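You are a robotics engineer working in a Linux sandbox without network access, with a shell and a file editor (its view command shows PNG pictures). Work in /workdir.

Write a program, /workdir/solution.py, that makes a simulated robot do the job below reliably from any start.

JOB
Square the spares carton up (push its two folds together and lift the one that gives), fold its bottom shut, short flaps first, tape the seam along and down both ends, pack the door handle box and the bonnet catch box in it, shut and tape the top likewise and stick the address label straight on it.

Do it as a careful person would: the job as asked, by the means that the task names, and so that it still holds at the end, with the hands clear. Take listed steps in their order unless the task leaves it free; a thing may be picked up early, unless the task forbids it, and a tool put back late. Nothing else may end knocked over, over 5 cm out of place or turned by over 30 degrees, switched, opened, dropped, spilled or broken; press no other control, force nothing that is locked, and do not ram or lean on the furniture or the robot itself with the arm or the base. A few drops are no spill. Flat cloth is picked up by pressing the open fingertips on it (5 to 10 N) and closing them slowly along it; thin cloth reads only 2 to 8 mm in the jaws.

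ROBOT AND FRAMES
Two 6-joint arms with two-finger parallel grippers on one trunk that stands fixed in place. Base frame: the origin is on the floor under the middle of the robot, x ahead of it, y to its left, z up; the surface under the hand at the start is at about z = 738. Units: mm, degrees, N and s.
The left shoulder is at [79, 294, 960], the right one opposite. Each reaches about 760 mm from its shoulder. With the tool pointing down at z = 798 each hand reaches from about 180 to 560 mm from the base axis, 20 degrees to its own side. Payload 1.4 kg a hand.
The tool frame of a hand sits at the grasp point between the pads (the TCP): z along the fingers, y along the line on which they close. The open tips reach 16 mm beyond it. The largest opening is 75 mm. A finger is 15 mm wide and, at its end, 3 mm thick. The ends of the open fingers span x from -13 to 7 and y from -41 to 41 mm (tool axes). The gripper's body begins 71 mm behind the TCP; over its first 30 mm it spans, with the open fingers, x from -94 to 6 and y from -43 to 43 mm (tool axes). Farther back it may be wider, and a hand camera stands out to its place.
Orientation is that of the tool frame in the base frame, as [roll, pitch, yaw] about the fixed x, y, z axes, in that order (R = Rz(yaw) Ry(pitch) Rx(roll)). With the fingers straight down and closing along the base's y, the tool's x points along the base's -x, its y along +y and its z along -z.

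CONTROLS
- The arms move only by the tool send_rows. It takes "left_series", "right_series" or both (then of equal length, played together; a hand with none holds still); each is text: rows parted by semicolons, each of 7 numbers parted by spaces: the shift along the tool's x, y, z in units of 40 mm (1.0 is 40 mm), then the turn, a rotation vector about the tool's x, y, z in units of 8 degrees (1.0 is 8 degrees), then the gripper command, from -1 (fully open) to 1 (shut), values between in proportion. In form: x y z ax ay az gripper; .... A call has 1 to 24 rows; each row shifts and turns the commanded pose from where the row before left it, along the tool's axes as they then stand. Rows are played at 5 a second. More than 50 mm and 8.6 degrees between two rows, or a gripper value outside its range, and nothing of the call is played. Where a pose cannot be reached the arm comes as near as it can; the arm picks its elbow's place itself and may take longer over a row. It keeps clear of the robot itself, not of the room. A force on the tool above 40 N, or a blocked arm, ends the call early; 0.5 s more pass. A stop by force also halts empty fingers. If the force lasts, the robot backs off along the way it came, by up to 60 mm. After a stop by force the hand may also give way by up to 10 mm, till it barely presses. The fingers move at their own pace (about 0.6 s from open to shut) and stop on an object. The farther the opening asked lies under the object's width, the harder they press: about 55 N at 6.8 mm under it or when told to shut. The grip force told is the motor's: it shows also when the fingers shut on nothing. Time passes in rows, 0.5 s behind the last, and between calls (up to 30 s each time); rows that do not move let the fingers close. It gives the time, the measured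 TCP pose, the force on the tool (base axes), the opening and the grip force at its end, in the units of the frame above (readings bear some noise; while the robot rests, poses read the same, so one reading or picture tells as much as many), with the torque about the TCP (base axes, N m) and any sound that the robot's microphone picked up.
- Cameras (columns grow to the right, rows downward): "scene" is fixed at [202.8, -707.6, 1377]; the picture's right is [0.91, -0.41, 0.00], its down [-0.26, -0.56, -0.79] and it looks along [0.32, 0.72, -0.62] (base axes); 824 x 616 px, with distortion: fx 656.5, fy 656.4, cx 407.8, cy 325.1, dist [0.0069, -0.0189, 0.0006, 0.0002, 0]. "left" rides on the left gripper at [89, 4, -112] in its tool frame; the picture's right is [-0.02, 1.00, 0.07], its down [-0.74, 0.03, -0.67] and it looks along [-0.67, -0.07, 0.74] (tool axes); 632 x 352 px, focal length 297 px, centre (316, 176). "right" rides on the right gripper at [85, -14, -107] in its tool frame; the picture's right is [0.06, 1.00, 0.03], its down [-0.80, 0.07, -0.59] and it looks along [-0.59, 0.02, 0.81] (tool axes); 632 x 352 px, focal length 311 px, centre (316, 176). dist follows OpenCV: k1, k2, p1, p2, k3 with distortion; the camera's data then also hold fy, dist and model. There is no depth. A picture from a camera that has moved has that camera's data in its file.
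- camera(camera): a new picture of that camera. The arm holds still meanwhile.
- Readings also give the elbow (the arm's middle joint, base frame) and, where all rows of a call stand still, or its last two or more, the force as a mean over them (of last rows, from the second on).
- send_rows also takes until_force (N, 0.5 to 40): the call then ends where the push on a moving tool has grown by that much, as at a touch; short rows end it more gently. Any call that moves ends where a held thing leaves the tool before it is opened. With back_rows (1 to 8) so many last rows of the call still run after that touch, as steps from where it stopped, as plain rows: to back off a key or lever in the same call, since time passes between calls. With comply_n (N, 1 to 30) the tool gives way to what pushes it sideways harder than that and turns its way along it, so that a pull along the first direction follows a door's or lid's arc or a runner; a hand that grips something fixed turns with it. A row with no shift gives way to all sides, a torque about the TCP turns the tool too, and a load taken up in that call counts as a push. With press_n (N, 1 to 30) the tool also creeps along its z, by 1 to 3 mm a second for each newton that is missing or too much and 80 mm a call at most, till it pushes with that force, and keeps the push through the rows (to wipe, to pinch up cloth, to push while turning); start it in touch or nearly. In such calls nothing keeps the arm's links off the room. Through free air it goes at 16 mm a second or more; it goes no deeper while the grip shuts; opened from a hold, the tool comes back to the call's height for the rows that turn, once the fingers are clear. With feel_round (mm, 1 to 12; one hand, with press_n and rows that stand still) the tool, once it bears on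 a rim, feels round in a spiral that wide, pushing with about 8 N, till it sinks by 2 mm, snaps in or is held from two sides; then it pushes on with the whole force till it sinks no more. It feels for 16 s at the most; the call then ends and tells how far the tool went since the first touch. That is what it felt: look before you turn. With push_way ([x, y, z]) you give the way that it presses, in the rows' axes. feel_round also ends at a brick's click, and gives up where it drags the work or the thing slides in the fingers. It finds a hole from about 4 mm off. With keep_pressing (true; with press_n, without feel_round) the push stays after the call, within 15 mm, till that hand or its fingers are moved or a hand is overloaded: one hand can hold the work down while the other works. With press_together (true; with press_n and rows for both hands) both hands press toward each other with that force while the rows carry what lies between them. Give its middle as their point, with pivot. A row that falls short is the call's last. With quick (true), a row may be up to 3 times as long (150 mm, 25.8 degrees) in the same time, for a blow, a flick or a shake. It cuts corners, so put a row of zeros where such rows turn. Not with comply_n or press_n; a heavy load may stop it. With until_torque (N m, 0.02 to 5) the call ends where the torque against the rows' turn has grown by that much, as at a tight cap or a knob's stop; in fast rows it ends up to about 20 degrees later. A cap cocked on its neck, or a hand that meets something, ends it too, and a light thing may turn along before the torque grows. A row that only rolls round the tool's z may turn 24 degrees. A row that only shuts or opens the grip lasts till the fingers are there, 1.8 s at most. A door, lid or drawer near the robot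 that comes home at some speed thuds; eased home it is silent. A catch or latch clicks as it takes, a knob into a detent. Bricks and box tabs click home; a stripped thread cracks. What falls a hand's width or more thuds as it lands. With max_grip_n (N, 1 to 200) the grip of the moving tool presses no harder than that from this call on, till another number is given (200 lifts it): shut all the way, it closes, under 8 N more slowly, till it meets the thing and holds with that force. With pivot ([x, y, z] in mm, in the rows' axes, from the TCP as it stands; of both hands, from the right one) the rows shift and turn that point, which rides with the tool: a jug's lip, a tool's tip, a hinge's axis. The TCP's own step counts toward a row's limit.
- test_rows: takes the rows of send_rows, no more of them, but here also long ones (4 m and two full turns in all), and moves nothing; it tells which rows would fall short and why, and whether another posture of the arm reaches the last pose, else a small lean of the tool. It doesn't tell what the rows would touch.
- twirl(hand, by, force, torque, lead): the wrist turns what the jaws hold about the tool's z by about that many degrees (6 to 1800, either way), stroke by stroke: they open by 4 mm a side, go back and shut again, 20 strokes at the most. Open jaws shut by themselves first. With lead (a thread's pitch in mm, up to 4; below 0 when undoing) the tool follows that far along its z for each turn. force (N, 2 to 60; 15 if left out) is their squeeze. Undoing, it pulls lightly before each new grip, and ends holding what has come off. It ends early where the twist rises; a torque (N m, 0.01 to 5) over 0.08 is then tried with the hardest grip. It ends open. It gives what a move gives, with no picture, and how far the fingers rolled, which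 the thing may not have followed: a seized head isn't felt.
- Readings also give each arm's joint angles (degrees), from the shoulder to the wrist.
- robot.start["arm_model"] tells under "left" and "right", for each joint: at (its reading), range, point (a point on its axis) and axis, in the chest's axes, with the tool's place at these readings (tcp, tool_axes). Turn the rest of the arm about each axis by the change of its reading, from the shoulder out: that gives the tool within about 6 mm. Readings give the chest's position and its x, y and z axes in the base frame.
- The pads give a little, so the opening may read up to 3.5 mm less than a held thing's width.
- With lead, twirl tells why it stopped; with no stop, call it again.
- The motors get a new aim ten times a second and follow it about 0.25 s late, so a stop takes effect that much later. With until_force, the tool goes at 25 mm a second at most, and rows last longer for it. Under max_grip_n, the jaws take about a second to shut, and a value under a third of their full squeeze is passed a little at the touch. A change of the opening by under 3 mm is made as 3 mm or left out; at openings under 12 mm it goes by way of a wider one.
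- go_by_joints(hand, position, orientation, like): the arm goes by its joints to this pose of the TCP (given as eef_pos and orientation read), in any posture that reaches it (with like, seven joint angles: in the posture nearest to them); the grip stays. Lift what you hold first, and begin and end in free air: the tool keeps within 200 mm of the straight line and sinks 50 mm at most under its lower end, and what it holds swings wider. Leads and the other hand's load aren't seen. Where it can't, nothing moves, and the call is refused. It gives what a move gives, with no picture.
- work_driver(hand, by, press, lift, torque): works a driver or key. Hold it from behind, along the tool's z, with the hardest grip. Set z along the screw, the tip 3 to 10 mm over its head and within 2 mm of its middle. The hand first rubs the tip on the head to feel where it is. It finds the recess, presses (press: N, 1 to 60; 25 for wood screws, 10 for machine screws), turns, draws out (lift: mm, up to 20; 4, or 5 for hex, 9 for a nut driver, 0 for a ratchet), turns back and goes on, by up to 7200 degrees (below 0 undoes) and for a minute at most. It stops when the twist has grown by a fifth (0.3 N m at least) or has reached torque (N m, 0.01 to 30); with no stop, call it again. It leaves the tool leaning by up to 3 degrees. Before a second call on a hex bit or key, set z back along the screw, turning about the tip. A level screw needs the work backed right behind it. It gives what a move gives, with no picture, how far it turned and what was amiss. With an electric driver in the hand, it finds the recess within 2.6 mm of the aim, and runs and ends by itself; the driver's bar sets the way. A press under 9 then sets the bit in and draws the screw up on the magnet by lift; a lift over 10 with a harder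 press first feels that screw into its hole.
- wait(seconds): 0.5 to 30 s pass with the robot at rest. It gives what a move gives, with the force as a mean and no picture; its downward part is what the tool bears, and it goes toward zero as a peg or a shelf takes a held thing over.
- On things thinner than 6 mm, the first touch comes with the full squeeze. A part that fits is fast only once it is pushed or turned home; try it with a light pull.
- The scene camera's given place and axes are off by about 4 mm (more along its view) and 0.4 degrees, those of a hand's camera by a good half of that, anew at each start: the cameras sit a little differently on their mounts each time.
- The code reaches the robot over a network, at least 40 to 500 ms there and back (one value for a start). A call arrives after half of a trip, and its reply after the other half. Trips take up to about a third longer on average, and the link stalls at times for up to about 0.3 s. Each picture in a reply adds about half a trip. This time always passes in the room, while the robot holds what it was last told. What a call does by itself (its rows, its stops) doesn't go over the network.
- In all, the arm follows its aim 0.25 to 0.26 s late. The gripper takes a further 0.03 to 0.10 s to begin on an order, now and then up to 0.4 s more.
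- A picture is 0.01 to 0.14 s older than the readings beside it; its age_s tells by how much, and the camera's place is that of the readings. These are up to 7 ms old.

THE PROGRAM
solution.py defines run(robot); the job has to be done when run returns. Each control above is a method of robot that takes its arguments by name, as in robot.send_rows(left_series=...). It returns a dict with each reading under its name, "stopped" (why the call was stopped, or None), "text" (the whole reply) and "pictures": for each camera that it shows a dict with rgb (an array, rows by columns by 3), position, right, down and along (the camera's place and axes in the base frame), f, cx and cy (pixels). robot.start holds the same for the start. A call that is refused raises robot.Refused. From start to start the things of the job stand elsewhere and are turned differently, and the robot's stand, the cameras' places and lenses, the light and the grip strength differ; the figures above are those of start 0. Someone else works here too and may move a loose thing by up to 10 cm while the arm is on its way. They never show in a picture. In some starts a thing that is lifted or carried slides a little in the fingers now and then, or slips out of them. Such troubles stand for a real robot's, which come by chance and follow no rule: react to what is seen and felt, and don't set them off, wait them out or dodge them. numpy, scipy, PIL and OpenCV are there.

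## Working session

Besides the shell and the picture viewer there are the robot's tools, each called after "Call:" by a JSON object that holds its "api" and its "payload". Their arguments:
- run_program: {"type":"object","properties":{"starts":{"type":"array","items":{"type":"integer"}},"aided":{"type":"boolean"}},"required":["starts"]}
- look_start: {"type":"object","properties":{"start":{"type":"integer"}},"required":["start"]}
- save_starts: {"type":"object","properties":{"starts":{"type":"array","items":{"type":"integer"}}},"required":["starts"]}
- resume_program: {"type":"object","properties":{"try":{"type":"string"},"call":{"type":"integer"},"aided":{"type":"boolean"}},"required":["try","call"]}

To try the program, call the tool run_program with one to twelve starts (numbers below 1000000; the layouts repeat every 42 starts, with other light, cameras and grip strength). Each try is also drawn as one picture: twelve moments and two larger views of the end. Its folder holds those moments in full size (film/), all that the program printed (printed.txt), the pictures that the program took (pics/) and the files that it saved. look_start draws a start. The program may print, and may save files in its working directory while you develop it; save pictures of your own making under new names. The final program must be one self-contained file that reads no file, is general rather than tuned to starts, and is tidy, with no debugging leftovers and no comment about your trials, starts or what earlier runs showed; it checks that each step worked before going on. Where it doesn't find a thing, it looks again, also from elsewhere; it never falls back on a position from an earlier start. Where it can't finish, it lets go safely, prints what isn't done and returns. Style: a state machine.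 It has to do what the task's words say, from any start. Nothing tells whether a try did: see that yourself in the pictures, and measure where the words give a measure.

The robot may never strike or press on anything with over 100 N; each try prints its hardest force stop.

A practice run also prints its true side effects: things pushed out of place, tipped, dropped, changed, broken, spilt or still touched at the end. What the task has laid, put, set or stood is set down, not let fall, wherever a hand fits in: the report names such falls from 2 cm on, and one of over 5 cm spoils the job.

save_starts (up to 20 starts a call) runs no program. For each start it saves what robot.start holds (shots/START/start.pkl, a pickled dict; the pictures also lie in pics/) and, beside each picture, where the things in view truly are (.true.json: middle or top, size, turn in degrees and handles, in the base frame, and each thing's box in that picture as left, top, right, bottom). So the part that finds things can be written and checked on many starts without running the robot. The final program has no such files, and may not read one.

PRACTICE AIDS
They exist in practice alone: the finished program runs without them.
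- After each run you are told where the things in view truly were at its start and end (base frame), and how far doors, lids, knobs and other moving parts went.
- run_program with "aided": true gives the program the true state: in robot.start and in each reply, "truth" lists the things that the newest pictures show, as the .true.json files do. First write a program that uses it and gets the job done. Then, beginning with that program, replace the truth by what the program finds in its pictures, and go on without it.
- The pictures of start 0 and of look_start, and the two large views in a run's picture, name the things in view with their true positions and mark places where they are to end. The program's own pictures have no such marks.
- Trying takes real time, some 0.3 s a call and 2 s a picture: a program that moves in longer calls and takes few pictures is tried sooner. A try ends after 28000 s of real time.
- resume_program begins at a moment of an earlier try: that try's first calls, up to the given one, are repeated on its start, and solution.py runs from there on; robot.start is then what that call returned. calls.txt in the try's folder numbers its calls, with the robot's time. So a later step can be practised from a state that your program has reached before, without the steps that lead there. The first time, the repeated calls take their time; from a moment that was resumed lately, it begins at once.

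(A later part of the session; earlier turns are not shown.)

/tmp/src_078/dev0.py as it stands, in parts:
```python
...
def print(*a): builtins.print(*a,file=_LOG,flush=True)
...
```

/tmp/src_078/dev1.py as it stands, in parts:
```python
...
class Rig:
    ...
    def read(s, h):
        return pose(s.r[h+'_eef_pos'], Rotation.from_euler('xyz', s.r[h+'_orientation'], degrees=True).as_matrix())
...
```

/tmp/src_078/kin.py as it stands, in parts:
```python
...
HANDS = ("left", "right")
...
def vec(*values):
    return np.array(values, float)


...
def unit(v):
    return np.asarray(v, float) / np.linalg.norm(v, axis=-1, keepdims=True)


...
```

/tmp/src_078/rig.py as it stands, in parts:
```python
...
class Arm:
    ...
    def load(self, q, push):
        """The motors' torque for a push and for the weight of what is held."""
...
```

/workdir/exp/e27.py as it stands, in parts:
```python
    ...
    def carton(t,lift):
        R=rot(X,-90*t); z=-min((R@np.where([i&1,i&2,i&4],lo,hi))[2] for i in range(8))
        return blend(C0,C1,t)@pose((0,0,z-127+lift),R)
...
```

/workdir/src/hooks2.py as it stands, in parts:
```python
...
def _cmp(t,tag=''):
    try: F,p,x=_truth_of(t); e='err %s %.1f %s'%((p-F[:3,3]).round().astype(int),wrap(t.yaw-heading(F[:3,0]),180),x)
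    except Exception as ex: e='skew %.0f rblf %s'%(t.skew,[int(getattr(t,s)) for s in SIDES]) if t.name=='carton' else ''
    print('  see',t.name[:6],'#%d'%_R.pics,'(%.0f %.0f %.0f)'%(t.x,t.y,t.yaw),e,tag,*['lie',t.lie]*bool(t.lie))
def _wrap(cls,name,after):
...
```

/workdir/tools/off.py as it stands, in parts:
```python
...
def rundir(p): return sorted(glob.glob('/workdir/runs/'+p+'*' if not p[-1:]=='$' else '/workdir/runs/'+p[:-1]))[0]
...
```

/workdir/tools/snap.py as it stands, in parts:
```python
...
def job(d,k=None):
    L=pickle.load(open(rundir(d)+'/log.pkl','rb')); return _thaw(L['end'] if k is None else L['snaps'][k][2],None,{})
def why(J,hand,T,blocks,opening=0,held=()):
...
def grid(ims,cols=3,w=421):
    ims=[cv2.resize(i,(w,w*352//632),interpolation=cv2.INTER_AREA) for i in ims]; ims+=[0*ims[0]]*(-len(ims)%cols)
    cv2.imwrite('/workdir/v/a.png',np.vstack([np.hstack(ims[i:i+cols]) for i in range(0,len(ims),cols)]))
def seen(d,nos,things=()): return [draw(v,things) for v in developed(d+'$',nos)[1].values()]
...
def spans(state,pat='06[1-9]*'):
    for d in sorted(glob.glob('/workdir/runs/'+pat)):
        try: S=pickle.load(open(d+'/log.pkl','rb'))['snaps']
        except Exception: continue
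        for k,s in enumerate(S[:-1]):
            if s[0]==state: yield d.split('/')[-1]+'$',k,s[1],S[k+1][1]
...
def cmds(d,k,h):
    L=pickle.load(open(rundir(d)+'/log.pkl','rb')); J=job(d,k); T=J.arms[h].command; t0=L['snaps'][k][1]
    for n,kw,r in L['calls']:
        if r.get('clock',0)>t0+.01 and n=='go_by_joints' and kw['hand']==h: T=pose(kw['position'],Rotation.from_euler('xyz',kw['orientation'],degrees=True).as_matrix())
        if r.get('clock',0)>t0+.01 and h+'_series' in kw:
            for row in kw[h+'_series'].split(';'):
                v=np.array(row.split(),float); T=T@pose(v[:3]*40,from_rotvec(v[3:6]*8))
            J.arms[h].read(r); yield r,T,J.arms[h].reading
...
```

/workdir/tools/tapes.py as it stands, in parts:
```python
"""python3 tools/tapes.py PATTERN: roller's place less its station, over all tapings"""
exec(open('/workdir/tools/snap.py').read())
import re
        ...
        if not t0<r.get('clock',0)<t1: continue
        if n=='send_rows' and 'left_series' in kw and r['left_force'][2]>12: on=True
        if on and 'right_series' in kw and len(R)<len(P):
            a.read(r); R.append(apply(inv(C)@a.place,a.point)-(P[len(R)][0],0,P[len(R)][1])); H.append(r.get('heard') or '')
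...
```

```bash
cd /workdir && sed -n '/^def stance/,/^def squaring_way/p;/^def sliding_way/,/^def folding_way/p;/^def turning_way/,/^def box_grip/p' src/ways.py; cat > /tmp/t.py <<'E'
exec(open('/workdir/tools/snap.py').read())
for d,k,t0,t1 in spans('turn','07[678]*'):
    L=pickle.load(open(rundir(d)+'/log.pkl','rb')); S=L['snaps']; nxt=S[k+2][0] if len(S)>k+2 else '?'
    C=[(kw,r) for n,kw,r in L['calls'] if t0<r.get('clock',0)<=t1 and 'left_series' in kw and 'right_series' in kw and kw['left_series'].count(';')>0][-5:]
    o=[]
    for kw,r in C:
        W=[t for t in r.get('truth') or [] if t['name'].endswith('t wall')]
        if W and r['clock']>t1-22: o.append('%d:%.0f/%.0f'%(kw['left_series'].count(';')+1,np.degrees(np.arccos(-unit(W[0]['axis'])[2])),np.linalg.norm(r['left_force'][:2])))
    J=job(d,k+1); print(d[:-1].replace('_start','/'),nxt[:5],'%.0f %.0f %.0f'%(J.carton.x,J.carton.y,J.carton.yaw),*o)
E
python3 /tmp/t.py
```

```text
def stance(side, tilt, lean=0, twist=0):
    """A hand over an edge: its camera toward side * x, tilted outward, leaning toward x."""
    return rot(Z, twist) @ rot(X, -tilt) @ rot(Y, lean) @ axes(-Z, side * X)


def touch(frame, turn, point, push=NO_PUSH):
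    """The station with the fingertips at a point; turn, point and push are given in the frame."""
    return frame @ tip_at(vec(*point), turn), frame[:3, :3] @ vec(*push)


def reaching(hand, point, pitch, roll):
    """A hand over a point, its fingers pitched away from its shoulder."""
    return rot(Z, heading(point - BASE[hand])) @ rot(Y, -pitch) @ TOOL_DOWN @ rot(Z, roll)


def dragging_way(hand, points, press, pitch, roll):
    """Presses the fingertips on the first point, draws them along the others and lifts them."""
    def at(point, up=0, push=NO_PUSH):
        return tip_at(point + Z * up, reaching(hand, points[0], pitch, roll)), press * push

    drawn = [at(b, 0, 0.45 * unit(b - a + 1e-6) - Z) for a, b in itertools.pairwise(points)]
    return [at(points[0], 35), at(points[0]), at(points[0], 0, -Z), *drawn, at(points[-1]), at(points[-1], 35)]


DRAGGING = ((-10, 0, 10, 20, 30, 40, 50, 60, 68), (0, 45, -45))


def squaring_way(carton, hand, side, tilt, twist):
def sliding_way(carton, goal, hand, *option):
    at = partial(clamp, hand, turn=stance(*option), across=0, height=carton.middle[2] - carton.z + 20)
    return [at(carton.frame, gap=25), at(carton.frame), at(carton.frame, squeeze=7),
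            at(goal, squeeze=7), at(goal), at(goal, gap=25)]


SLIDING = (EITHER, (22, 35, 45), (-45, -35, -25, -15, 15, 25, 35, 45))


def turning_way(carton, hand, *option):
def turning_way(carton, hand, *option):
    """Lifted by two points below its middle, the carton swings over; it is rolled on to its base."""
    """Lifted by two points below its middle, the carton swings over; it is rolled on to its base."""
    path = [(-18, 91, 25), (-18, 91)] + [(across, height, 0, 9) for across, height in (
    path = [(-18, 91, 25), (-18, 91)] + [(across, height, 0, 9) for across, height in (
        (-18, 91), (-8, 105), (-8, 118), (-18, 128), (-28, 140), (-45, 143), (-45, 128), (-20, 124),
        (-18, 91), (-8, 105), (-8, 118), (-18, 128), (-28, 140), (-45, 143), (-45, 128), (-20, 124),
        (10, 112), (40, 96), (50, 88))] + [(50, 88), (50, 88, 30)]
        (10, 112), (40, 96), (50, 88))] + [(50, 88), (50, 88, 30)]
    return [clamp(hand, carton.frame, stance(*option), *station) for station in path]
    return [clamp(hand, carton.frame, stance(*option), *station) for station in path]




def flap_push(angle, rest, force):
def flap_push(angle, rest, force):
    """The push, in the hinge's frame, that bends a flap from its rest to an angle."""
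    """The push, in the hinge's frame, that bends a flap from its rest to an angle."""
    return -force * np.clip((angle - rest + 4) / 24, 0, 1) * rot(X, min(angle, 130)) @ Y
    return -force * np.clip((angle - rest + 4) / 24, 0, 1) * rot(X, min(angle, 130)) @ Y




def folding_way(carton, hand, side, tilt, lean):
def folding_way(carton, hand, side, tilt, lean):
    """The jaws come down over an upright short flap, or else beside its wall. The outer finger
    pushes the flap far into the carton; then the hand goes back, and down beside the wall."""
    def beside(*places):
        return [touch(hinge, stance(side, tilt, lean), (36 * side, *place)) for place in places]

    hinge, rest, askew = carton.hinge(hand), getattr(carton, hand), tilt * (hand == "left")
    held = hinge @ flap_grip(36 * side, side, lean, -askew, 62)
    inward = -0.7 * askew * hinge[:3, 1]
    way = [shifted(held, inward + 52 * Z), shifted(held, inward), held]
    if rest > UPRIGHT:
        way = beside((40, 90), (40, -18), (24, -18))
    for a, force in ((-8, 0), (20, 5), (35, 5), (50, 5), (70, 5), (90, 5), (115, 5), (135, 5), (148, 6),
                     (120, 3), (90, 0), (50, 0), (10, 0)):
        point = rot(X, a) @ (36 * side, 5, 56) - rot(X, -tilt) @ Y * FOLDING_OPENING / 2
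        way.append(touch(hinge, stance(side, tilt, np.interp(a, (0, 90), (lean, 3 * side))), point,
                         flap_push(a, rest, force)))
    return way + beside((-5, 88), (40, 80), (40, -18), (24, -18))


FOLDING = (EITHER, (16, 21), (0, 12, -12, 24, -24))
FOLDING_OPENING, UPRIGHT = 36, 20


def creasing_way(hinge, rest, second, side, lean):
    """A hand pushes a long flap in and holds it down. The second one first backs its wall."""
    fold = [((0, 30, 55),)] + [(rot(X, a) @ (0, 7, 55), flap_push(a, rest, 10 if a == 90 else 6.5))
                               for a in (0, 20, 35, 50, 62, 75, 90)]
    backing = [((0, out, -15),) for out in (30, *[7] * 7, 30)]
    path = backing + fold if second else fold + [(fold[-1][0], -13 * Z)] * len(backing)
    path += [((0, -50, 30),), ((0, -30, 55),), ((0, 30, 55),)]
    return [touch(hinge, stance(side, 35, lean), *station) for station in path]


CREASING = (EITHER, range(-30, 31, 5))


def tucking_way(hinge, lean):
    """The far long flap is taken by its end and bent in over the short flaps."""
    way = [hinge @ flap_grip(-82, -1, lean, fold, 56) for fold in (0, 20, 40, 62, 35)]
    return ([way[0] @ pose(-55 * Z), way[0]] + [(T, -3 * Z) for T in way[1:4]]
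            + [way[4], way[4] @ pose(-60 * Z)])


def pinning_way(hinge, tilt):
    """The open fingers hold both short flaps down."""
    return [touch(hinge, rot(X, tilt) @ axes(-Z, -Y), (6, -102, up), -Z * down)
            for up, down in ((105, 0), (30, 0), (-5, 3))]


TUCKING, PINNING = [(-60, -52, -68)], [(18, 24)]


def box_grip(box, side, pitch, roll):
076/23 pack 424 -107 -55 24:134/10 3:59/9 24:1/3 8:0/1
076/25 stand 424 -70 -57 24:141/10 3:136/8 24:90/5 9:90/1
076/27 pack 423 -108 -56 24:50/7 24:0/3 6:0/1
076/28 pack 427 -67 -54 24:80/11 3:54/10 24:2/4 9:0/1
076/29 pack 423 -67 -57 23:17/9 24:0/3 6:0/1
076/30 pack 425 -68 -55 23:57/9 24:0/2 6:0/1
076/31 pack 428 -92 -64 24:54/8 24:0/4 8:0/0
077/1 ? 409 -110 -54 24:178/9 3:178/9 24:179/4 9:180/0
077/10 ? 424 -67 -55 24:139/9 3:8/9 24:1/5 9:0/1
077/12 ? 427 -68 -55 23:61/9 24:0/2 6:0/1
077/2 stand 428 -72 -65 24:63/11 2:61/9 24:90/3 8:90/2
077/35 stand 440 -90 -56 24:100/10 24:90/4 8:90/1
077/37 ? 431 -77 -44 24:144/8 4:13/8 24:0/4 9:0/1
077/39 stand 424 -69 -56 24:142/8 3:134/9 24:90/5 9:90/2
077/4 ? 423 -128 -55 24:55/9 24:0/2 6:0/2
077/40 ? 425 -68 -58 24:58/10 2:56/10 24:0/5 9:0/1
077/41 stand 407 -85 -47 24:144/10 3:138/9 24:90/5 9:90/1
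078/1 pack 409 -108 -54 24:140/9 3:102/9 24:1/4 9:0/1
078/10 pack 427 -69 -55 24:140/10 3:58/8 24:0/5 9:0/1
078/11 pack 434 -97 -45 24:137/10 3:61/9 24:0/6 9:0/1
078/12 pack 411 -68 -55 24:28/8 24:0/1 6:0/1
078/13 pack 410 -68 -56 24:55/10 24:0/1 6:0/1
078/37 pack 424 -69 -57 24:54/9 24:0/3 6:0/0
078/4 stand 427 -128 -55 24:138/11 24:90/2 6:90/1
078/40 pack 423 -68 -57 24:179/10 3:179/9 24:180/3 9:180/2
078/9 pack 427 -68 -56 23:57/10 24:0/2 6:0/2
```

```bash
cd /workdir && grep -A24 "^15 arrange" runs/078_start12/out.txt | cut -c1-130; python3 - <<'E'
exec(open('tools/snap.py').read())
J=job('078_start11$',17); J6=job('078_start16$',7)
grid(seen('078_start11',[96,97],[J.boxes[0]])+seen('078_start16',[70,71,72,81],[J6.boxes[1]]))
E
```

```text
15 arrange t918 cpu92
  see carton #100 (410 -230 -74) err [0 1 2] -0.6 skew 92/92 rblf 3/-0 3/1 0/0 0/0 0.95
  see door h #101 (689 37 -107) err [ 0 -5  0] -0.8  0.38
  see door h #102 (690 39 -107) err [ 1 -3  1] -0.4  0.35
arrange: stopped in row 24 (left hand): the force on the tool passed its limit at 50 N (the readings are from after the stop); the
16 recover t999 cpu101
  see carton #105 (409 -230 -74) err [-1  1  2] -0.5 skew 91/92 rblf 0/-0 3/1 0/0 0/0 0.96
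  see carton #105 (452 -222 -74) err [42  9 25] -0.4 skew 87/92 rblf 0/-0 0/1 0/0 0/0 0.94
17 pack t1020 cpu105
  see door h #106 (689 38 -107) err [-1 -4  1] -0.8  0.38
18 arrange t1025 cpu106
  see door h #107 (690 38 -107) err [ 0 -4  1] -0.6  0.37
arrange: stopped in row 24 (left hand): the force on the tool passed its limit at 58 N (the readings are from after the stop); the
19 recover t1044 cpu109
  see carton #110 (409 -230 -74) err [-1  1  2] -0.8 skew 92/92 rblf 0/-0 3/1 0/0 0/0 0.95
  see carton #110 (453 -221 -74) err [43 10 25] -0.4 skew 88/92 rblf 0/-0 0/1 0/0 0/0 0.93
20 pack t1065 cpu114
  see door h #111 (689 37 -107) err [-1 -5  1] -0.7  0.37
21 arrange t1070 cpu114
  see door h #112 (689 38 -107) err [-1 -4  1] -0.7  0.37
  see door h #113 (689 38 -107) err [ 0 -4  1] -0.7  0.36
  see door h #114 (690 39 -107) err [ 1 -3  0] -0.3  0.36
  see door h #115 (690 39 -107) err [ 0 -3  0] -0.7  0.34
arrange: the door handle box could not be moved
22 recover t1168 cpu122
```

View /workdir/v/a.png

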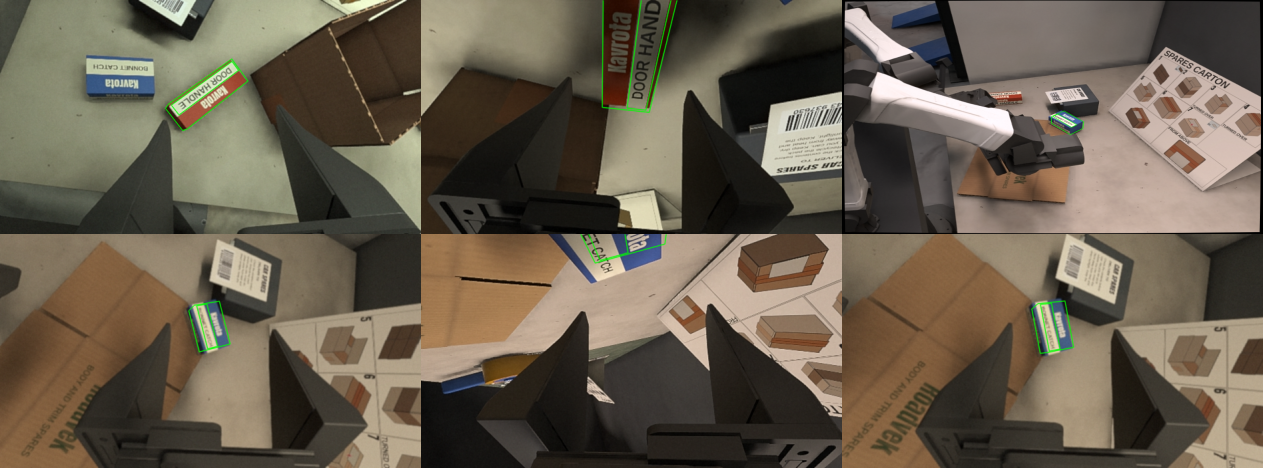

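```bash
cd /workdir && cat > /tmp/t.py <<'E'
exec(open('/workdir/tools/snap.py').read())
for r,T,R in cmds('078_start12$',18,'left'):
    if 1030<r['clock']<1046 or 1075<r['clock']<1100 and T[2,3]<900: print(r['clock'],T[:3,3].round(),R[:3,3].round(),R[:3,2],np.round(r['left_joint angles']),np.round(r['left_force']),[t['centre'] for t in r['truth'] if 'door h' in t['name']])
for d in sorted(glob.glob('/workdir/runs/0[67]*/log.pkl')):
    C=pickle.load(open(d,'rb'))['calls']
    for i,(n,kw,r) in enumerate(C):
        if 'left the tool' in (r.get('stopped') or ''):
            h='left' if 'left hand' in r['stopped'] else 'right'; p=C[i-1][2]; w=p[h+'_width']; nm='tape gun' if w<30 else 'door h' if w<46 else 'bonnet'
            A=[t for _,_,q in C[i:i+14] for t in q.get('truth') or [] if nm in t['name']]
            print(d.split('/')[-2],nm[:6],'from',np.round(p[h+'_eef_pos']),'at',np.round(r[h+'_eef_pos']),'->',*([A[-1]['centre'],A[-1]['tilt']] if A else []))
E
python3 /tmp/t.py
```

```text
1031.6 [590.  69. 963.] [589.  69. 958.] [ 0.6  0.2 -0.7] [ 36.  49.   0.  57.  47. 123. -96.] [ 0. -1.  0.] [[698.0, 36.0, 762.0]]
1037.6 [696.  38. 832.] [696.  38. 833.] [ 0.7 -0.3 -0.6] [ 25.  70.   0.  43.  14.  92. -42.] [-3.  1. -0.] [[698.0, 36.0, 762.0]]
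1043.0 [598.  53. 725.] [638.  44. 768.] [ 0.7 -0.3 -0.7] [ 27.  64.   0.  68.   1.  92. -41.] [-0. -0. -0.] [[698.0, 36.0, 762.0]]
1045.7 [597.  53. 724.] [634.  46. 762.] [ 0.7 -0.3 -0.7] [ 27.  64.   0.  69.   1.  92. -41.] [-0.  0.  2.] [[698.0, 36.0, 762.0]]
1082.3 [696.  39. 832.] [694.  39. 835.] [ 0.7 -0.3 -0.6] [ 25.  69.   0.  45.  13.  91. -42.] [ 0.  0. -1.] [[698.0, 36.0, 762.0]]
1087.8 [597.  53. 725.] [629.  45. 760.] [ 0.7 -0.3 -0.7] [ 27.  63.   0.  72.  -1.  92. -40.] [ 5. -2.  2.] [[698.0, 36.0, 762.0]]
1089.3 [561.  53. 723.] [596.  45. 760.] [ 0.7 -0.3 -0.7] [ 29.  58.   0.  83.  -6.  93. -39.] [ 4. -0.  2.] [[698.0, 36.0, 762.0]]
1090.4 [572.  48. 722.] [596.  44. 759.] [ 0.6 -0.3 -0.7] [ 29.  59.   0.  79.  -0.  94. -39.] [-3.  3.  6.] [[698.0, 36.0, 762.0]]
1091.4 [583.  42. 721.] [597.  44. 759.] [ 0.6 -0.2 -0.8] [ 29.  60.   0.  74.   6.  94. -39.] [-8.  3. 11.] [[698.0, 36.0, 762.0]]
1095.2 [616.  38. 829.] [614.  37. 825.] [ 0.7 -0.3 -0.6] [ 29.  52.   0.  82.  -6.  94. -39.] [ 1.  0. -0.] [[698.0, 36.0, 762.0]]
062_start12 bonnet from [456.  -3. 772.] at [456.  -4. 836.] -> [456.0, 1.0, 763.0] 0
062_start12 tape g from [456.  -4. 837.] at [457.  -3. 837.] -> [188.0, -523.0, 771.0] 0
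069_start12 door h from [314.  -8. 961.] at [312.   3. 963.] -> [697.0, 36.0, 762.0] 0
069_start12 door h from [316. -42. 963.] at [313. -31. 966.] -> [697.0, 36.0, 762.0] 0
069_start12 door h from [ 357. -131.  916.] at [ 351. -125.  922.] -> [697.0, 36.0, 762.0] 0
069_start15 door h from [342. -48. 959.] at [345. -55. 965.] -> [265.0, 32.0, 756.0] 0
069_start24 door h from [298.   5. 955.] at [300.  -2. 959.] -> [381.0, 267.0, 754.0] 0
069_start33 door h from [331. -48. 950.] at [339. -62. 962.] -> [440.0, 98.0, 756.0] 0
073_start21 door h from [ 348. -124.  956.] at [ 343. -124.  953.] -> [608.0, -27.0, 751.0] 0
075_start9 tape g from [ 453. -530.  863.] at [ 501. -414. 1037.] -> [519.0, -485.0, 792.0] 90
076_start25 tape g from [ 105. -516.  832.] at [ 114. -515.  883.] -> [155.0, -513.0, 777.0] 0
076_start26 tape g from [ 544. -339. 1103.] at [ 535. -246. 1180.] ->
076_start28 bonnet from [388. 256. 818.] at [426. 202. 884.] -> [414.0, 215.0, 753.0] 0
076_start29 door h from [382. 114. 766.] at [385. 115. 814.] -> [386.0, 107.0, 756.0] 0
076_start29 tape g from [ 363. -659.  771.] at [ 373. -662.  839.] -> [414.0, -616.0, 769.0] 0
076_start31 tape g from [ 398. -618.  843.] at [ 399. -618.  843.] -> [422.0, -585.0, 774.0] 0
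076_start32 tape g from [ 339. -617.  760.] at [ 350. -617.  826.] -> [387.0, -580.0, 766.0] 0
076_start34 tape g from [ 152. -533.  758.] at [ 163. -541.  832.] -> [207.0, -548.0, 767.0] 0
077_start35 tape g from [ 299. -633.  860.] at [ 429. -555.  970.] -> [548.0, -622.0, 763.0] 0
077_start41 tape g from [  84. -566.  756.] at [  92. -580.  830.] -> [153.0, -582.0, 760.0] 0
078_start1 tape g from [ 405. -724.  872.] at [ 526. -553. 1002.] -> [770.0, -604.0, 765.0] 176
078_start12 tape g from [ 122. -538.  872.] at [ 361. -491.  974.] -> [433.0, -491.0, 771.0] 0
078_start12 tape g from [ 307. -602.  770.] at [ 312. -594.  842.] -> [339.0, -556.0, 771.0] 0
078_start16 bonnet from [610. -99. 819.] at [498.  45. 832.] -> [553.0, 9.0, 765.0] 2
078_start9 bonnet from [337. 204. 822.] at [408. 185. 886.] -> [378.0, 194.0, 761.0] 0
078_start9 bonnet from [380. 194. 822.] at [456. 207. 928.] -> [441.0, 205.0, 761.0] 0
078_start9 tape g from [ 507.  -75. 1018.] at [ 456. -534.  847.] -> [490.0, -536.0, 771.0] 0
```

```bash
cd /workdir && cat > /tmp/t.py <<'E'
exec(open('/workdir/tools/snap.py').read())
for d in sorted(glob.glob('/workdir/runs/0[67]*/log.pkl')):
    C=pickle.load(open(d,'rb'))['calls']; last={}; P=None
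    for i,(n,kw,r) in enumerate(C):
        if 'clock' not in r: continue
        now={t['name']:vec(*t['centre']) for t in r.get('truth') or [] if 'box' in t['name']}
        for h in HANDS:
            if P and h+'_series' in kw and P[h+'_width']<3 and r[h+'_eef_pos'][2]<815:
                for nm in set(now)&set(last):
                    e=vec(*P[h+'_eef_pos'])-last[nm]
                    if np.linalg.norm(e[:2])<45 and e[2]<110:
                        R=Rotation.from_euler('xyz',P[h+'_orientation'],degrees=True).as_matrix()
                        print(d.split('/')[-2],r['clock'],h,nm[:4],last[nm],'moved',now[nm]-last[nm],'hand',(vec(*r[h+'_eef_pos'])-P[h+'_eef_pos']).round(),'up in tool',R[2],(r['stopped'] or '')[:10])
        last.update(now); P=r
E
python3 /tmp/t.py; grep -A14 "^22 recover" runs/078_start12/out.txt | cut -c1-100
```

```text
064_start22 964.1 left door [624.  45. 767.] moved [-38.  17.   0.] hand [-51.  15. -35.] up in tool [-0.6  0.  -0.8] 
064_start22 965.3 left door [586.  62. 767.] moved [-1.  1.  0.] hand [-9.  2. -0.] up in tool [-0.6  0.  -0.8] 
064_start22 966.3 left door [585.  63. 767.] moved [-1.  0.  0.] hand [-11.   8.  -8.] up in tool [-0.6  0.  -0.8] 
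064_start22 982.2 left door [588.  62. 767.] moved [-11.   1.   7.] hand [-32.  -6. -36.] up in tool [-0.4  0.  -0.9] 
064_start22 983.3 left door [577.  63. 774.] moved [-1.  0.  1.] hand [-12.   5.  -6.] up in tool [-0.5  0.  -0.9] 
064_start22 984.3 left door [576.  63. 775.] moved [11.  0. -8.] hand [ -8.   5. -12.] up in tool [-0.4  0.  -0.9] 
064_start22 999.4 left door [587.  63. 767.] moved [-7.  3.  0.] hand [-28.  -5. -34.] up in tool [-0.4  0.  -0.9] 
064_start22 1000.6 left door [580.  66. 767.] moved [-9.  1.  6.] hand [-15.   4.  -2.] up in tool [-0.5  0.  -0.9] 
064_start22 1001.6 left door [571.  67. 773.] moved [ 7. -1. -6.] hand [-11.   7. -10.] up in tool [-0.5  0.  -0.9] 
064_start22 1016.6 left door [578.  66. 767.] moved [-1.  1.  0.] hand [ -8.  -6. -33.] up in tool [-0.4  0.  -0.9] 
064_start22 1017.8 left door [577.  67. 767.] moved [-2.  0.  0.] hand [-8.  4. -0.] up in tool [-0.5  0.  -0.9] 
064_start22 1018.8 left door [575.  67. 767.] moved [-1.  1.  0.] hand [-4.  3.  1.] up in tool [-0.5  0.  -0.9] 
064_start22 1068.5 left door [574.  68. 767.] moved [-1.  0.  0.] hand [ -7.  -4. -33.] up in tool [-0.4  0.  -0.9] 
064_start22 1069.7 left door [573.  68. 767.] moved [-1.  0.  0.] hand [-9.  2.  0.] up in tool [-0.5  0.  -0.9] 
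064_start22 1070.8 left door [572.  68. 767.] moved [-1.  0.  0.] hand [-4.  0. -0.] up in tool [-0.5  0.  -0.9] 
068_start3 1260.1 left bonn [206. 245. 757.] moved [53. -3.  0.] hand [ 59.  -2. -33.] up in tool [ 0.1  0.1 -1. ] 
068_start3 1261.0 left bonn [259. 242. 757.] moved [1. 0. 0.] hand [ 2. -0.  0.] up in tool [ 0.1  0.1 -1. ] 
068_start3 1261.9 left bonn [260. 242. 757.] moved [ 6. -2.  0.] hand [ 6. -1.  0.] up in tool [ 0.1  0.1 -1. ] 
069_start22 267.9 left door [623.  43. 767.] moved [-48.  20.   0.] hand [-57.  21. -38.] up in tool [-0.7  0.  -0.7] 
069_start22 268.9 left door [575.  63. 767.] moved [-3.  1.  0.] hand [-4.  2. -1.] up in tool [-0.7  0.  -0.7] 
069_start22 269.9 left door [572.  64. 767.] moved [-1.  0.  0.] hand [-2.  1.  0.] up in tool [-0.7  0.  -0.7] 
072_start10 238.6 left bonn [414.  97. 767.] moved [0. 0. 0.] hand [  1.  -1. -34.] up in tool [-0.2  0.  -1. ] 
072_start10 239.5 left bonn [414.  97. 767.] moved [0. 0. 0.] hand [ 0.  1. -0.] up in tool [-0.2  0.  -1. ] 
072_start10 240.4 left bonn [414.  97. 767.] moved [0. 0. 0.] hand [0. 0. 0.] up in tool [-0.2  0.  -1. ] 
072_start10 253.9 left bonn [414.  97. 767.] moved [0. 0. 0.] hand [ -1.   1. -32.] up in tool [-0.2 -0.  -1. ] 
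072_start10 254.8 left bonn [414.  97. 767.] moved [0. 0. 0.] hand [0. 0. 0.] up in tool [-0.2 -0.  -1. ] 
072_start10 255.7 left bonn [414.  97. 767.] moved [0. 0. 0.] hand [0. 0. 0.] up in tool [-0.2 -0.  -1. ] 
072_start10 269.4 left bonn [414.  97. 767.] moved [0. 0. 0.] hand [  2.   0. -33.] up in tool [-0.2  0.  -1. ] 
072_start10 270.3 left bonn [414.  97. 767.] moved [0. 0. 0.] hand [ 0. -0.  0.] up in tool [-0.2  0.  -1. ] 
072_start10 271.1 left bonn [414.  97. 767.] moved [0. 0. 0.] hand [-0. -0. -0.] up in tool [-0.2  0.  -1. ] 
072_start10 284.5 left bonn [414.  97. 767.] moved [0. 0. 0.] hand [  2.   0. -36.] up in tool [-0.2 -0.  -1. ] 
072_start10 285.4 left bonn [414.  97. 767.] moved [0. 0. 0.] hand [-0. -1.  0.] up in tool [-0.2  0.  -1. ] 
072_start10 286.2 left bonn [414.  97. 767.] moved [0. 0. 0.] hand [-0. -0.  0.] up in tool [-0.2  0.  -1. ] 
072_start10 339.3 left bonn [414.  97. 767.] moved [0. 0. 0.] hand [  2.  -1. -32.] up in tool [-0.2  0.  -1. ] 
072_start10 340.2 left bonn [414.  97. 767.] moved [0. 0. 0.] hand [-0. -0.  0.] up in tool [-0.2  0.  -1. ] 
072_start10 341.1 left bonn [414.  97. 767.] moved [0. 0. 0.] hand [0. 1. 0.] up in tool [-0.2  0.  -1. ] 
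072_start10 354.5 left bonn [414.  97. 767.] moved [0. 0. 0.] hand [  1.   0. -36.] up in tool [-0.2 -0.  -1. ] 
072_start10 355.4 left bonn [414.  97. 767.] moved [0. 0. 0.] hand [-0. -0.  0.] up in tool [-0.2  0.  -1. ] 
072_start10 356.3 left bonn [414.  97. 767.] moved [0. 0. 0.] hand [ 0.  0. -0.] up in tool [-0.2 -0.  -1. ] 
072_start10 369.9 left bonn [414.  97. 767.] moved [0. 0. 0.] hand [ -0.  -2. -34.] up in tool [-0.2  0.  -1. ] 
072_start10 370.8 left bonn [414.  97. 767.] moved [0. 0. 0.] hand [ 0.  0. -0.] up in tool [-0.2  0.  -1. ] 
072_start10 371.6 left bonn [414.  97. 767.] moved [0. 0. 0.] hand [-0. -0.  0.] up in tool [-0.2  0.  -1. ] 
072_start10 384.9 left bonn [414.  97. 767.] moved [0. 0. 0.] hand [ -2.   1. -36.] up in tool [-0.2 -0.  -1. ] 
072_start10 385.8 left bonn [414.  97. 767.] moved [0. 0. 0.] hand [0. 0. 0.] up in tool [-0.2 -0.  -1. ] 
072_start10 386.6 left bonn [414.  97. 767.] moved [0. 0. 0.] hand [-0. -0. -0.] up in tool [-0.2 -0.  -1. ] 
072_start10 437.7 left bonn [414.  97. 767.] moved [0. 0. 0.] hand [  3.  -2. -34.] up in tool [-0.2 -0.  -1. ] 
072_start10 438.5 left bonn [414.  97. 767.] moved [0. 0. 0.] hand [ 0.  1. -0.] up in tool [-0.2 -0.  -1. ] 
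072_start10 439.4 left bonn [414.  97. 767.] moved [0. 0. 0.] hand [-0.  0.  0.] up in tool [-0.2 -0.  -1. ] 
072_start10 453.2 left bonn [414.  97. 767.] moved [0. 0. 0.] hand [  0.  -1. -35.] up in tool [-0.2  0.  -1. ] 
072_start10 454.1 left bonn [414.  97. 767.] moved [0. 0. 0.] hand [-1. -1.  0.] up in tool [-0.2  0.  -1. ] 
072_start10 454.9 left bonn [414.  97. 767.] moved [0. 0. 0.] hand [ 0.  0. -0.] up in tool [-0.2  0.  -1. ] 
072_start10 469.0 left bonn [414.  97. 767.] moved [0. 0. 0.] hand [  4.  -2. -32.] up in tool [-0.2  0.  -1. ] 
072_start10 469.9 left bonn [414.  97. 767.] moved [0. 0. 0.] hand [-0. -0. -0.] up in tool [-0.2 -0.  -1. ] 
072_start10 470.8 left bonn [414.  97. 767.] moved [0. 0. 0.] hand [0. 0. 0.] up in tool [-0.2 -0.  -1. ] 
072_start10 484.3 left bonn [414.  97. 767.] moved [0. 0. 0.] hand [  3.  -1. -34.] up in tool [-0.2  0.  -1. ] 
072_start10 485.2 left bonn [414.  97. 767.] moved [0. 0. 0.] hand [ 0.  2. -0.] up in tool [-0.2  0.  -1. ] 
072_start10 486.1 left bonn [414.  97. 767.] moved [0. 0. 0.] hand [ 0.  0. -0.] up in tool [-0.2  0.  -1. ] 
072_start10 538.8 left bonn [414.  97. 767.] moved [0. 0. 0.] hand [  1.  -1. -35.] up in tool [-0.2 -0.  -1. ] 
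072_start10 539.7 left bonn [414.  97. 767.] moved [0. 0. 0.] hand [-0. -0.  0.] up in tool [-0.2 -0.  -1. ] 
072_start10 540.6 left bonn [414.  97. 767.] moved [0. 0. 0.] hand [ 0.  1. -0.] up in tool [-0.2 -0.  -1. ] 
072_start10 554.6 left bonn [414.  97. 767.] moved [0. 0. 0.] hand [  1.  -1. -34.] up in tool [-0.2  0.  -1. ] 
072_start10 555.5 left bonn [414.  97. 767.] moved [0. 0. 0.] hand [-0.  0.  0.] up in tool [-0.2  0.  -1. ] 
072_start10 556.3 left bonn [414.  97. 767.] moved [0. 0. 0.] hand [-1. -1. -0.] up in tool [-0.2  0.  -1. ] 
072_start10 569.8 left bonn [414.  97. 767.] moved [0. 0. 0.] hand [  2.   0. -33.] up in tool [-0.2  0.  -1. ] 
072_start10 570.7 left bonn [414.  97. 767.] moved [0. 0. 0.] hand [ 0.  0. -0.] up in tool [-0.2  0.  -1. ] 
072_start10 571.6 left bonn [414.  97. 767.] moved [0. 0. 0.] hand [0. 0. 0.] up in tool [-0.2  0.  -1. ] 
072_start10 585.0 left bonn [414.  97. 767.] moved [0. 0. 0.] hand [  0.   1. -36.] up in tool [-0.2  0.  -1. ] 
072_start10 585.9 left bonn [414.  97. 767.] moved [0. 0. 0.] hand [-1. -0.  0.] up in tool [-0.2  0.  -1. ] 
072_start10 586.7 left bonn [414.  97. 767.] moved [0. 0. 0.] hand [ 1.  1. -0.] up in tool [-0.2  0.  -1. ] 
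072_start22 1114.6 left door [623.  43. 767.] moved [-51.  21.   0.] hand [-58.  24. -41.] up in tool [-0.7  0.  -0.7] 
072_start22 1115.6 left door [572.  64. 767.] moved [-5.  2.  0.] hand [-6.  1.  0.] up in tool [-0.7  0.  -0.7] 
072_start22 1116.6 left door [567.  66. 767.] moved [0. 0. 0.] hand [-1.  0.  0.] up in tool [-0.7  0.  -0.7] 
073_start10 1335.1 left door [584. 194. 766.] moved [-11.   2.   0.] hand [-34.  -1. -33.] up in tool [-0.5  0.  -0.9] 
073_start10 1336.0 left door [573. 196. 766.] moved [-2. -1.  0.] hand [-5. -1.  0.] up in tool [-0.5  0.  -0.8] 
073_start10 1336.8 left door [571. 195. 766.] moved [-1.  0.  2.] hand [-2. -1.  0.] up in tool [-0.5  0.  -0.8] 
073_start10 1354.9 left door [571. 195. 766.] moved [-15.   1.   0.] hand [-34.  -1. -35.] up in tool [-0.5  0.  -0.9] 
073_start10 1355.8 left door [556. 196. 766.] moved [-5.  1.  0.] hand [-8. -0. -0.] up in tool [-0.5  0.  -0.9] 
073_start10 1356.6 left door [551. 197. 766.] moved [0. 0. 0.] hand [-0.  0. -0.] up in tool [-0.5  0.  -0.9] 
073_start10 1381.8 left door [575. 210. 766.] moved [3. 2. 0.] hand [ -6.   3. -34.] up in tool [-0.3  0.  -1. ] 
073_start10 1384.0 left door [578. 212. 766.] moved [1. 0. 0.] hand [ 0. -0.  1.] up in tool [-0.3 -0.  -1. ] 
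073_start10 1434.5 left door [579. 212. 766.] moved [-10. -23.   0.] hand [-14. -37. -35.] up in tool [-0.2  0.3 -0.9] 
073_start10 1435.4 left door [569. 189. 766.] moved [-1. -4.  0.] hand [-4. -8. -0.] up in tool [-0.2  0.3 -0.9] 
073_start10 1436.3 left bonn [549. 137. 774.] moved [0. 0. 0.] hand [0. 0. 0.] up in tool [-0.2  0.3 -0.9] 
073_start10 1436.3 left door [568. 185. 766.] moved [0. 0. 0.] hand [0. 0. 0.] up in tool [-0.2  0.3 -0.9] 
075_start16 326.5 left bonn [611. -99. 757.] moved [0. 0. 0.] hand [-34.  60. -55.] up in tool [-0.8 -0.  -0.6] stopped in
075_start16 376.1 left bonn [611. -99. 757.] moved [0. 0. 0.] hand [-65. -37. -71.] up in tool [-0.8 -0.  -0.6] 
075_start16 390.7 left bonn [620. -93. 757.] moved [0. 0. 0.] hand [-42.  64. -62.] up in tool [-0.8 -0.  -0.6] 
075_start16 418.8 left bonn [620. -93. 757.] moved [1. 0. 0.] hand [-61.  43. -64.] up in tool [-0.8 -0.  -0.6] 
075_start16 445.6 left bonn [621. -93. 757.] moved [ 0. -1.  0.] hand [-60.  44. -65.] up in tool [-0.8 -0.  -0.6] 
075_start16 472.2 left bonn [621. -94. 757.] moved [0. 0. 0.] hand [-61.  44. -65.] up in tool [-0.8 -0.  -0.6] 
075_start16 529.6 left bonn [621. -94. 757.] moved [0. 0. 0.] hand [-60.  48. -66.] up in tool [-0.8 -0.  -0.6] 
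075_start16 557.8 left bonn [621. -94. 757.] moved [1. 0. 0.] hand [-57.  43. -63.] up in tool [-0.8 -0.  -0.6] 
075_start16 584.5 left bonn [622. -94. 757.] moved [0. 0. 0.] hand [-62.  44. -63.] up in tool [-0.8 -0.  -0.6] 
075_start16 610.9 left bonn [622. -94. 757.] moved [0. 0. 0.] hand [-61.  42. -65.] up in tool [-0.8 -0.  -0.6] 
075_start16 667.4 left bonn [622. -94. 757.] moved [0. 0. 0.] hand [-58.  44. -65.] up in tool [-0.8 -0.  -0.6] 
075_start16 693.3 left bonn [622. -94. 757.] moved [0. 0. 0.] hand [-61.  44. -64.] up in tool [-0.8 -0.  -0.6] 
075_start16 720.7 left bonn [622. -94. 757.] moved [0. 0. 0.] hand [-59.  41. -65.] up in tool [-0.8 -0.  -0.6] 
075_start16 746.6 left bonn [622. -94. 757.] moved [ 0. -1.  0.] hand [-60.  46. -64.] up in tool [-0.8 -0.  -0.6] 
075_start16 806.3 left bonn [622. -95. 757.] moved [0. 0. 0.] hand [-62. -30. -69.] up in tool [-0.8 -0.  -0.6] stopped in
075_start7 1074.0 left bonn [537.  75. 755.] moved [-31.   2.   0.] hand [-34.   0. -31.] up in tool [-0.6  0.  -0.8] 
075_start7 1074.9 left bonn [506.  77. 755.] moved [-6.  0.  0.] hand [-6. -0.  0.] up in tool [-0.6  0.  -0.8] 
075_start7 1075.8 left bonn [500.  77. 755.] moved [-4.  0.  0.] hand [-4.  0.  0.] up in tool [-0.6  0.  -0.8] 
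076_start28 1167.2 left door [332. 104. 752.] moved [0. 0. 0.] hand [  1. -28.  11.] up in tool [ 0.1  0.5 -0.9] 
076_start28 1174.4 left door [332. 104. 752.] moved [0. 0. 0.] hand [ 36. -56.   2.] up in tool [ 0.3  0.5 -0.8] 
078_start12 972.7 left door [697.  36. 762.] moved [0. 0. 0.] hand [-67.   7. -74.] up in tool [-0.6  0.5 -0.6] 
078_start12 998.3 left door [697.  36. 762.] moved [1. 0. 0.] hand [-66.   8. -71.] up in tool [-0.6  0.5 -0.6] stopped in
078_start12 1043.0 left door [698.  36. 762.] moved [0. 0. 0.] hand [-58.   6. -65.] up in tool [-0.6  0.5 -0.6] stopped in
078_start12 1087.8 left door [698.  36. 762.] moved [0. 0. 0.] hand [-65.   7. -75.] up in tool [-0.6  0.5 -0.6] 
078_start12 1112.1 left door [698.  36. 762.] moved [0. 0. 0.] hand [-65.   7. -74.] up in tool [-0.6  0.5 -0.6] 
078_start12 1136.2 left door [698.  36. 762.] moved [0. 0. 0.] hand [-68.   8. -73.] up in tool [-0.6  0.5 -0.6] 
078_start12 1161.2 left door [603.  31. 762.] moved [-32.  -1.  -1.] hand [-33.  -1.  -2.] up in tool [-0.6  0.5 -0.6] 
078_start12 1161.9 left door [571.  30. 761.] moved [-1. -1.  0.] hand [-1. -0. -0.] up in tool [-0.6  0.5 -0.7] 
078_start12 1162.7 left door [570.  29. 761.] moved [0. 0. 0.] hand [ 0. -1. -1.] up in tool [-0.5  0.5 -0.7] 
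078_start16 405.9 left bonn [586. -14. 765.] moved [0. 0. 0.] hand [ 0. -0.  0.] up in tool [-0.4  0.3 -0.9] 
078_start16 409.8 left bonn [586. -14. 765.] moved [ 1. -1.  0.] hand [-0.  1.  3.] up in tool [-0.4  0.3 -0.9] 
22 recover t1168 cpu122
  see carton #118 (410 -229 -74) err [0 2 2] -0.7 skew 92/92 rblf 0/-0 3/1 0/0 0/0 0.96
  see carton #118 (454 -219 -74) err [44 12 26] -0.2 skew 88/92 rblf 0/-0 0/1 0/0 0/0 0.93
23 pack t1190 cpu128
  see door h #119 (563 31 -99) err [ 0 -2  0] -1.2  0.38
24 arrange t1195 cpu128
  see door h #120 (563 32 -99) err [ 1 -1  0] -1.1  0.35
  see door h #121 (563 33 -99) err [0 0 0] -1.2  0.43
  see door h #121 (563 33 -99) err [0 0 0] -1.1  0.41
25 pack t1232 cpu132
  see door h #122 (389 12 -118) err [ 0 -2  0] -0.5  0.38
  see door h #123 (388 18 -118) err [0 4 0] -0.8  0.45
  see door h #123 (388 16 -118) err [-1  2  0] -0.6  0.40
26 check_pack t1273 cpu133
  see carton #126 (408 -230 -74) err [-2  0  2] -0.4 skew 92/92 rblf 3/-0 3/1 0/-1 0/0 0.74
```

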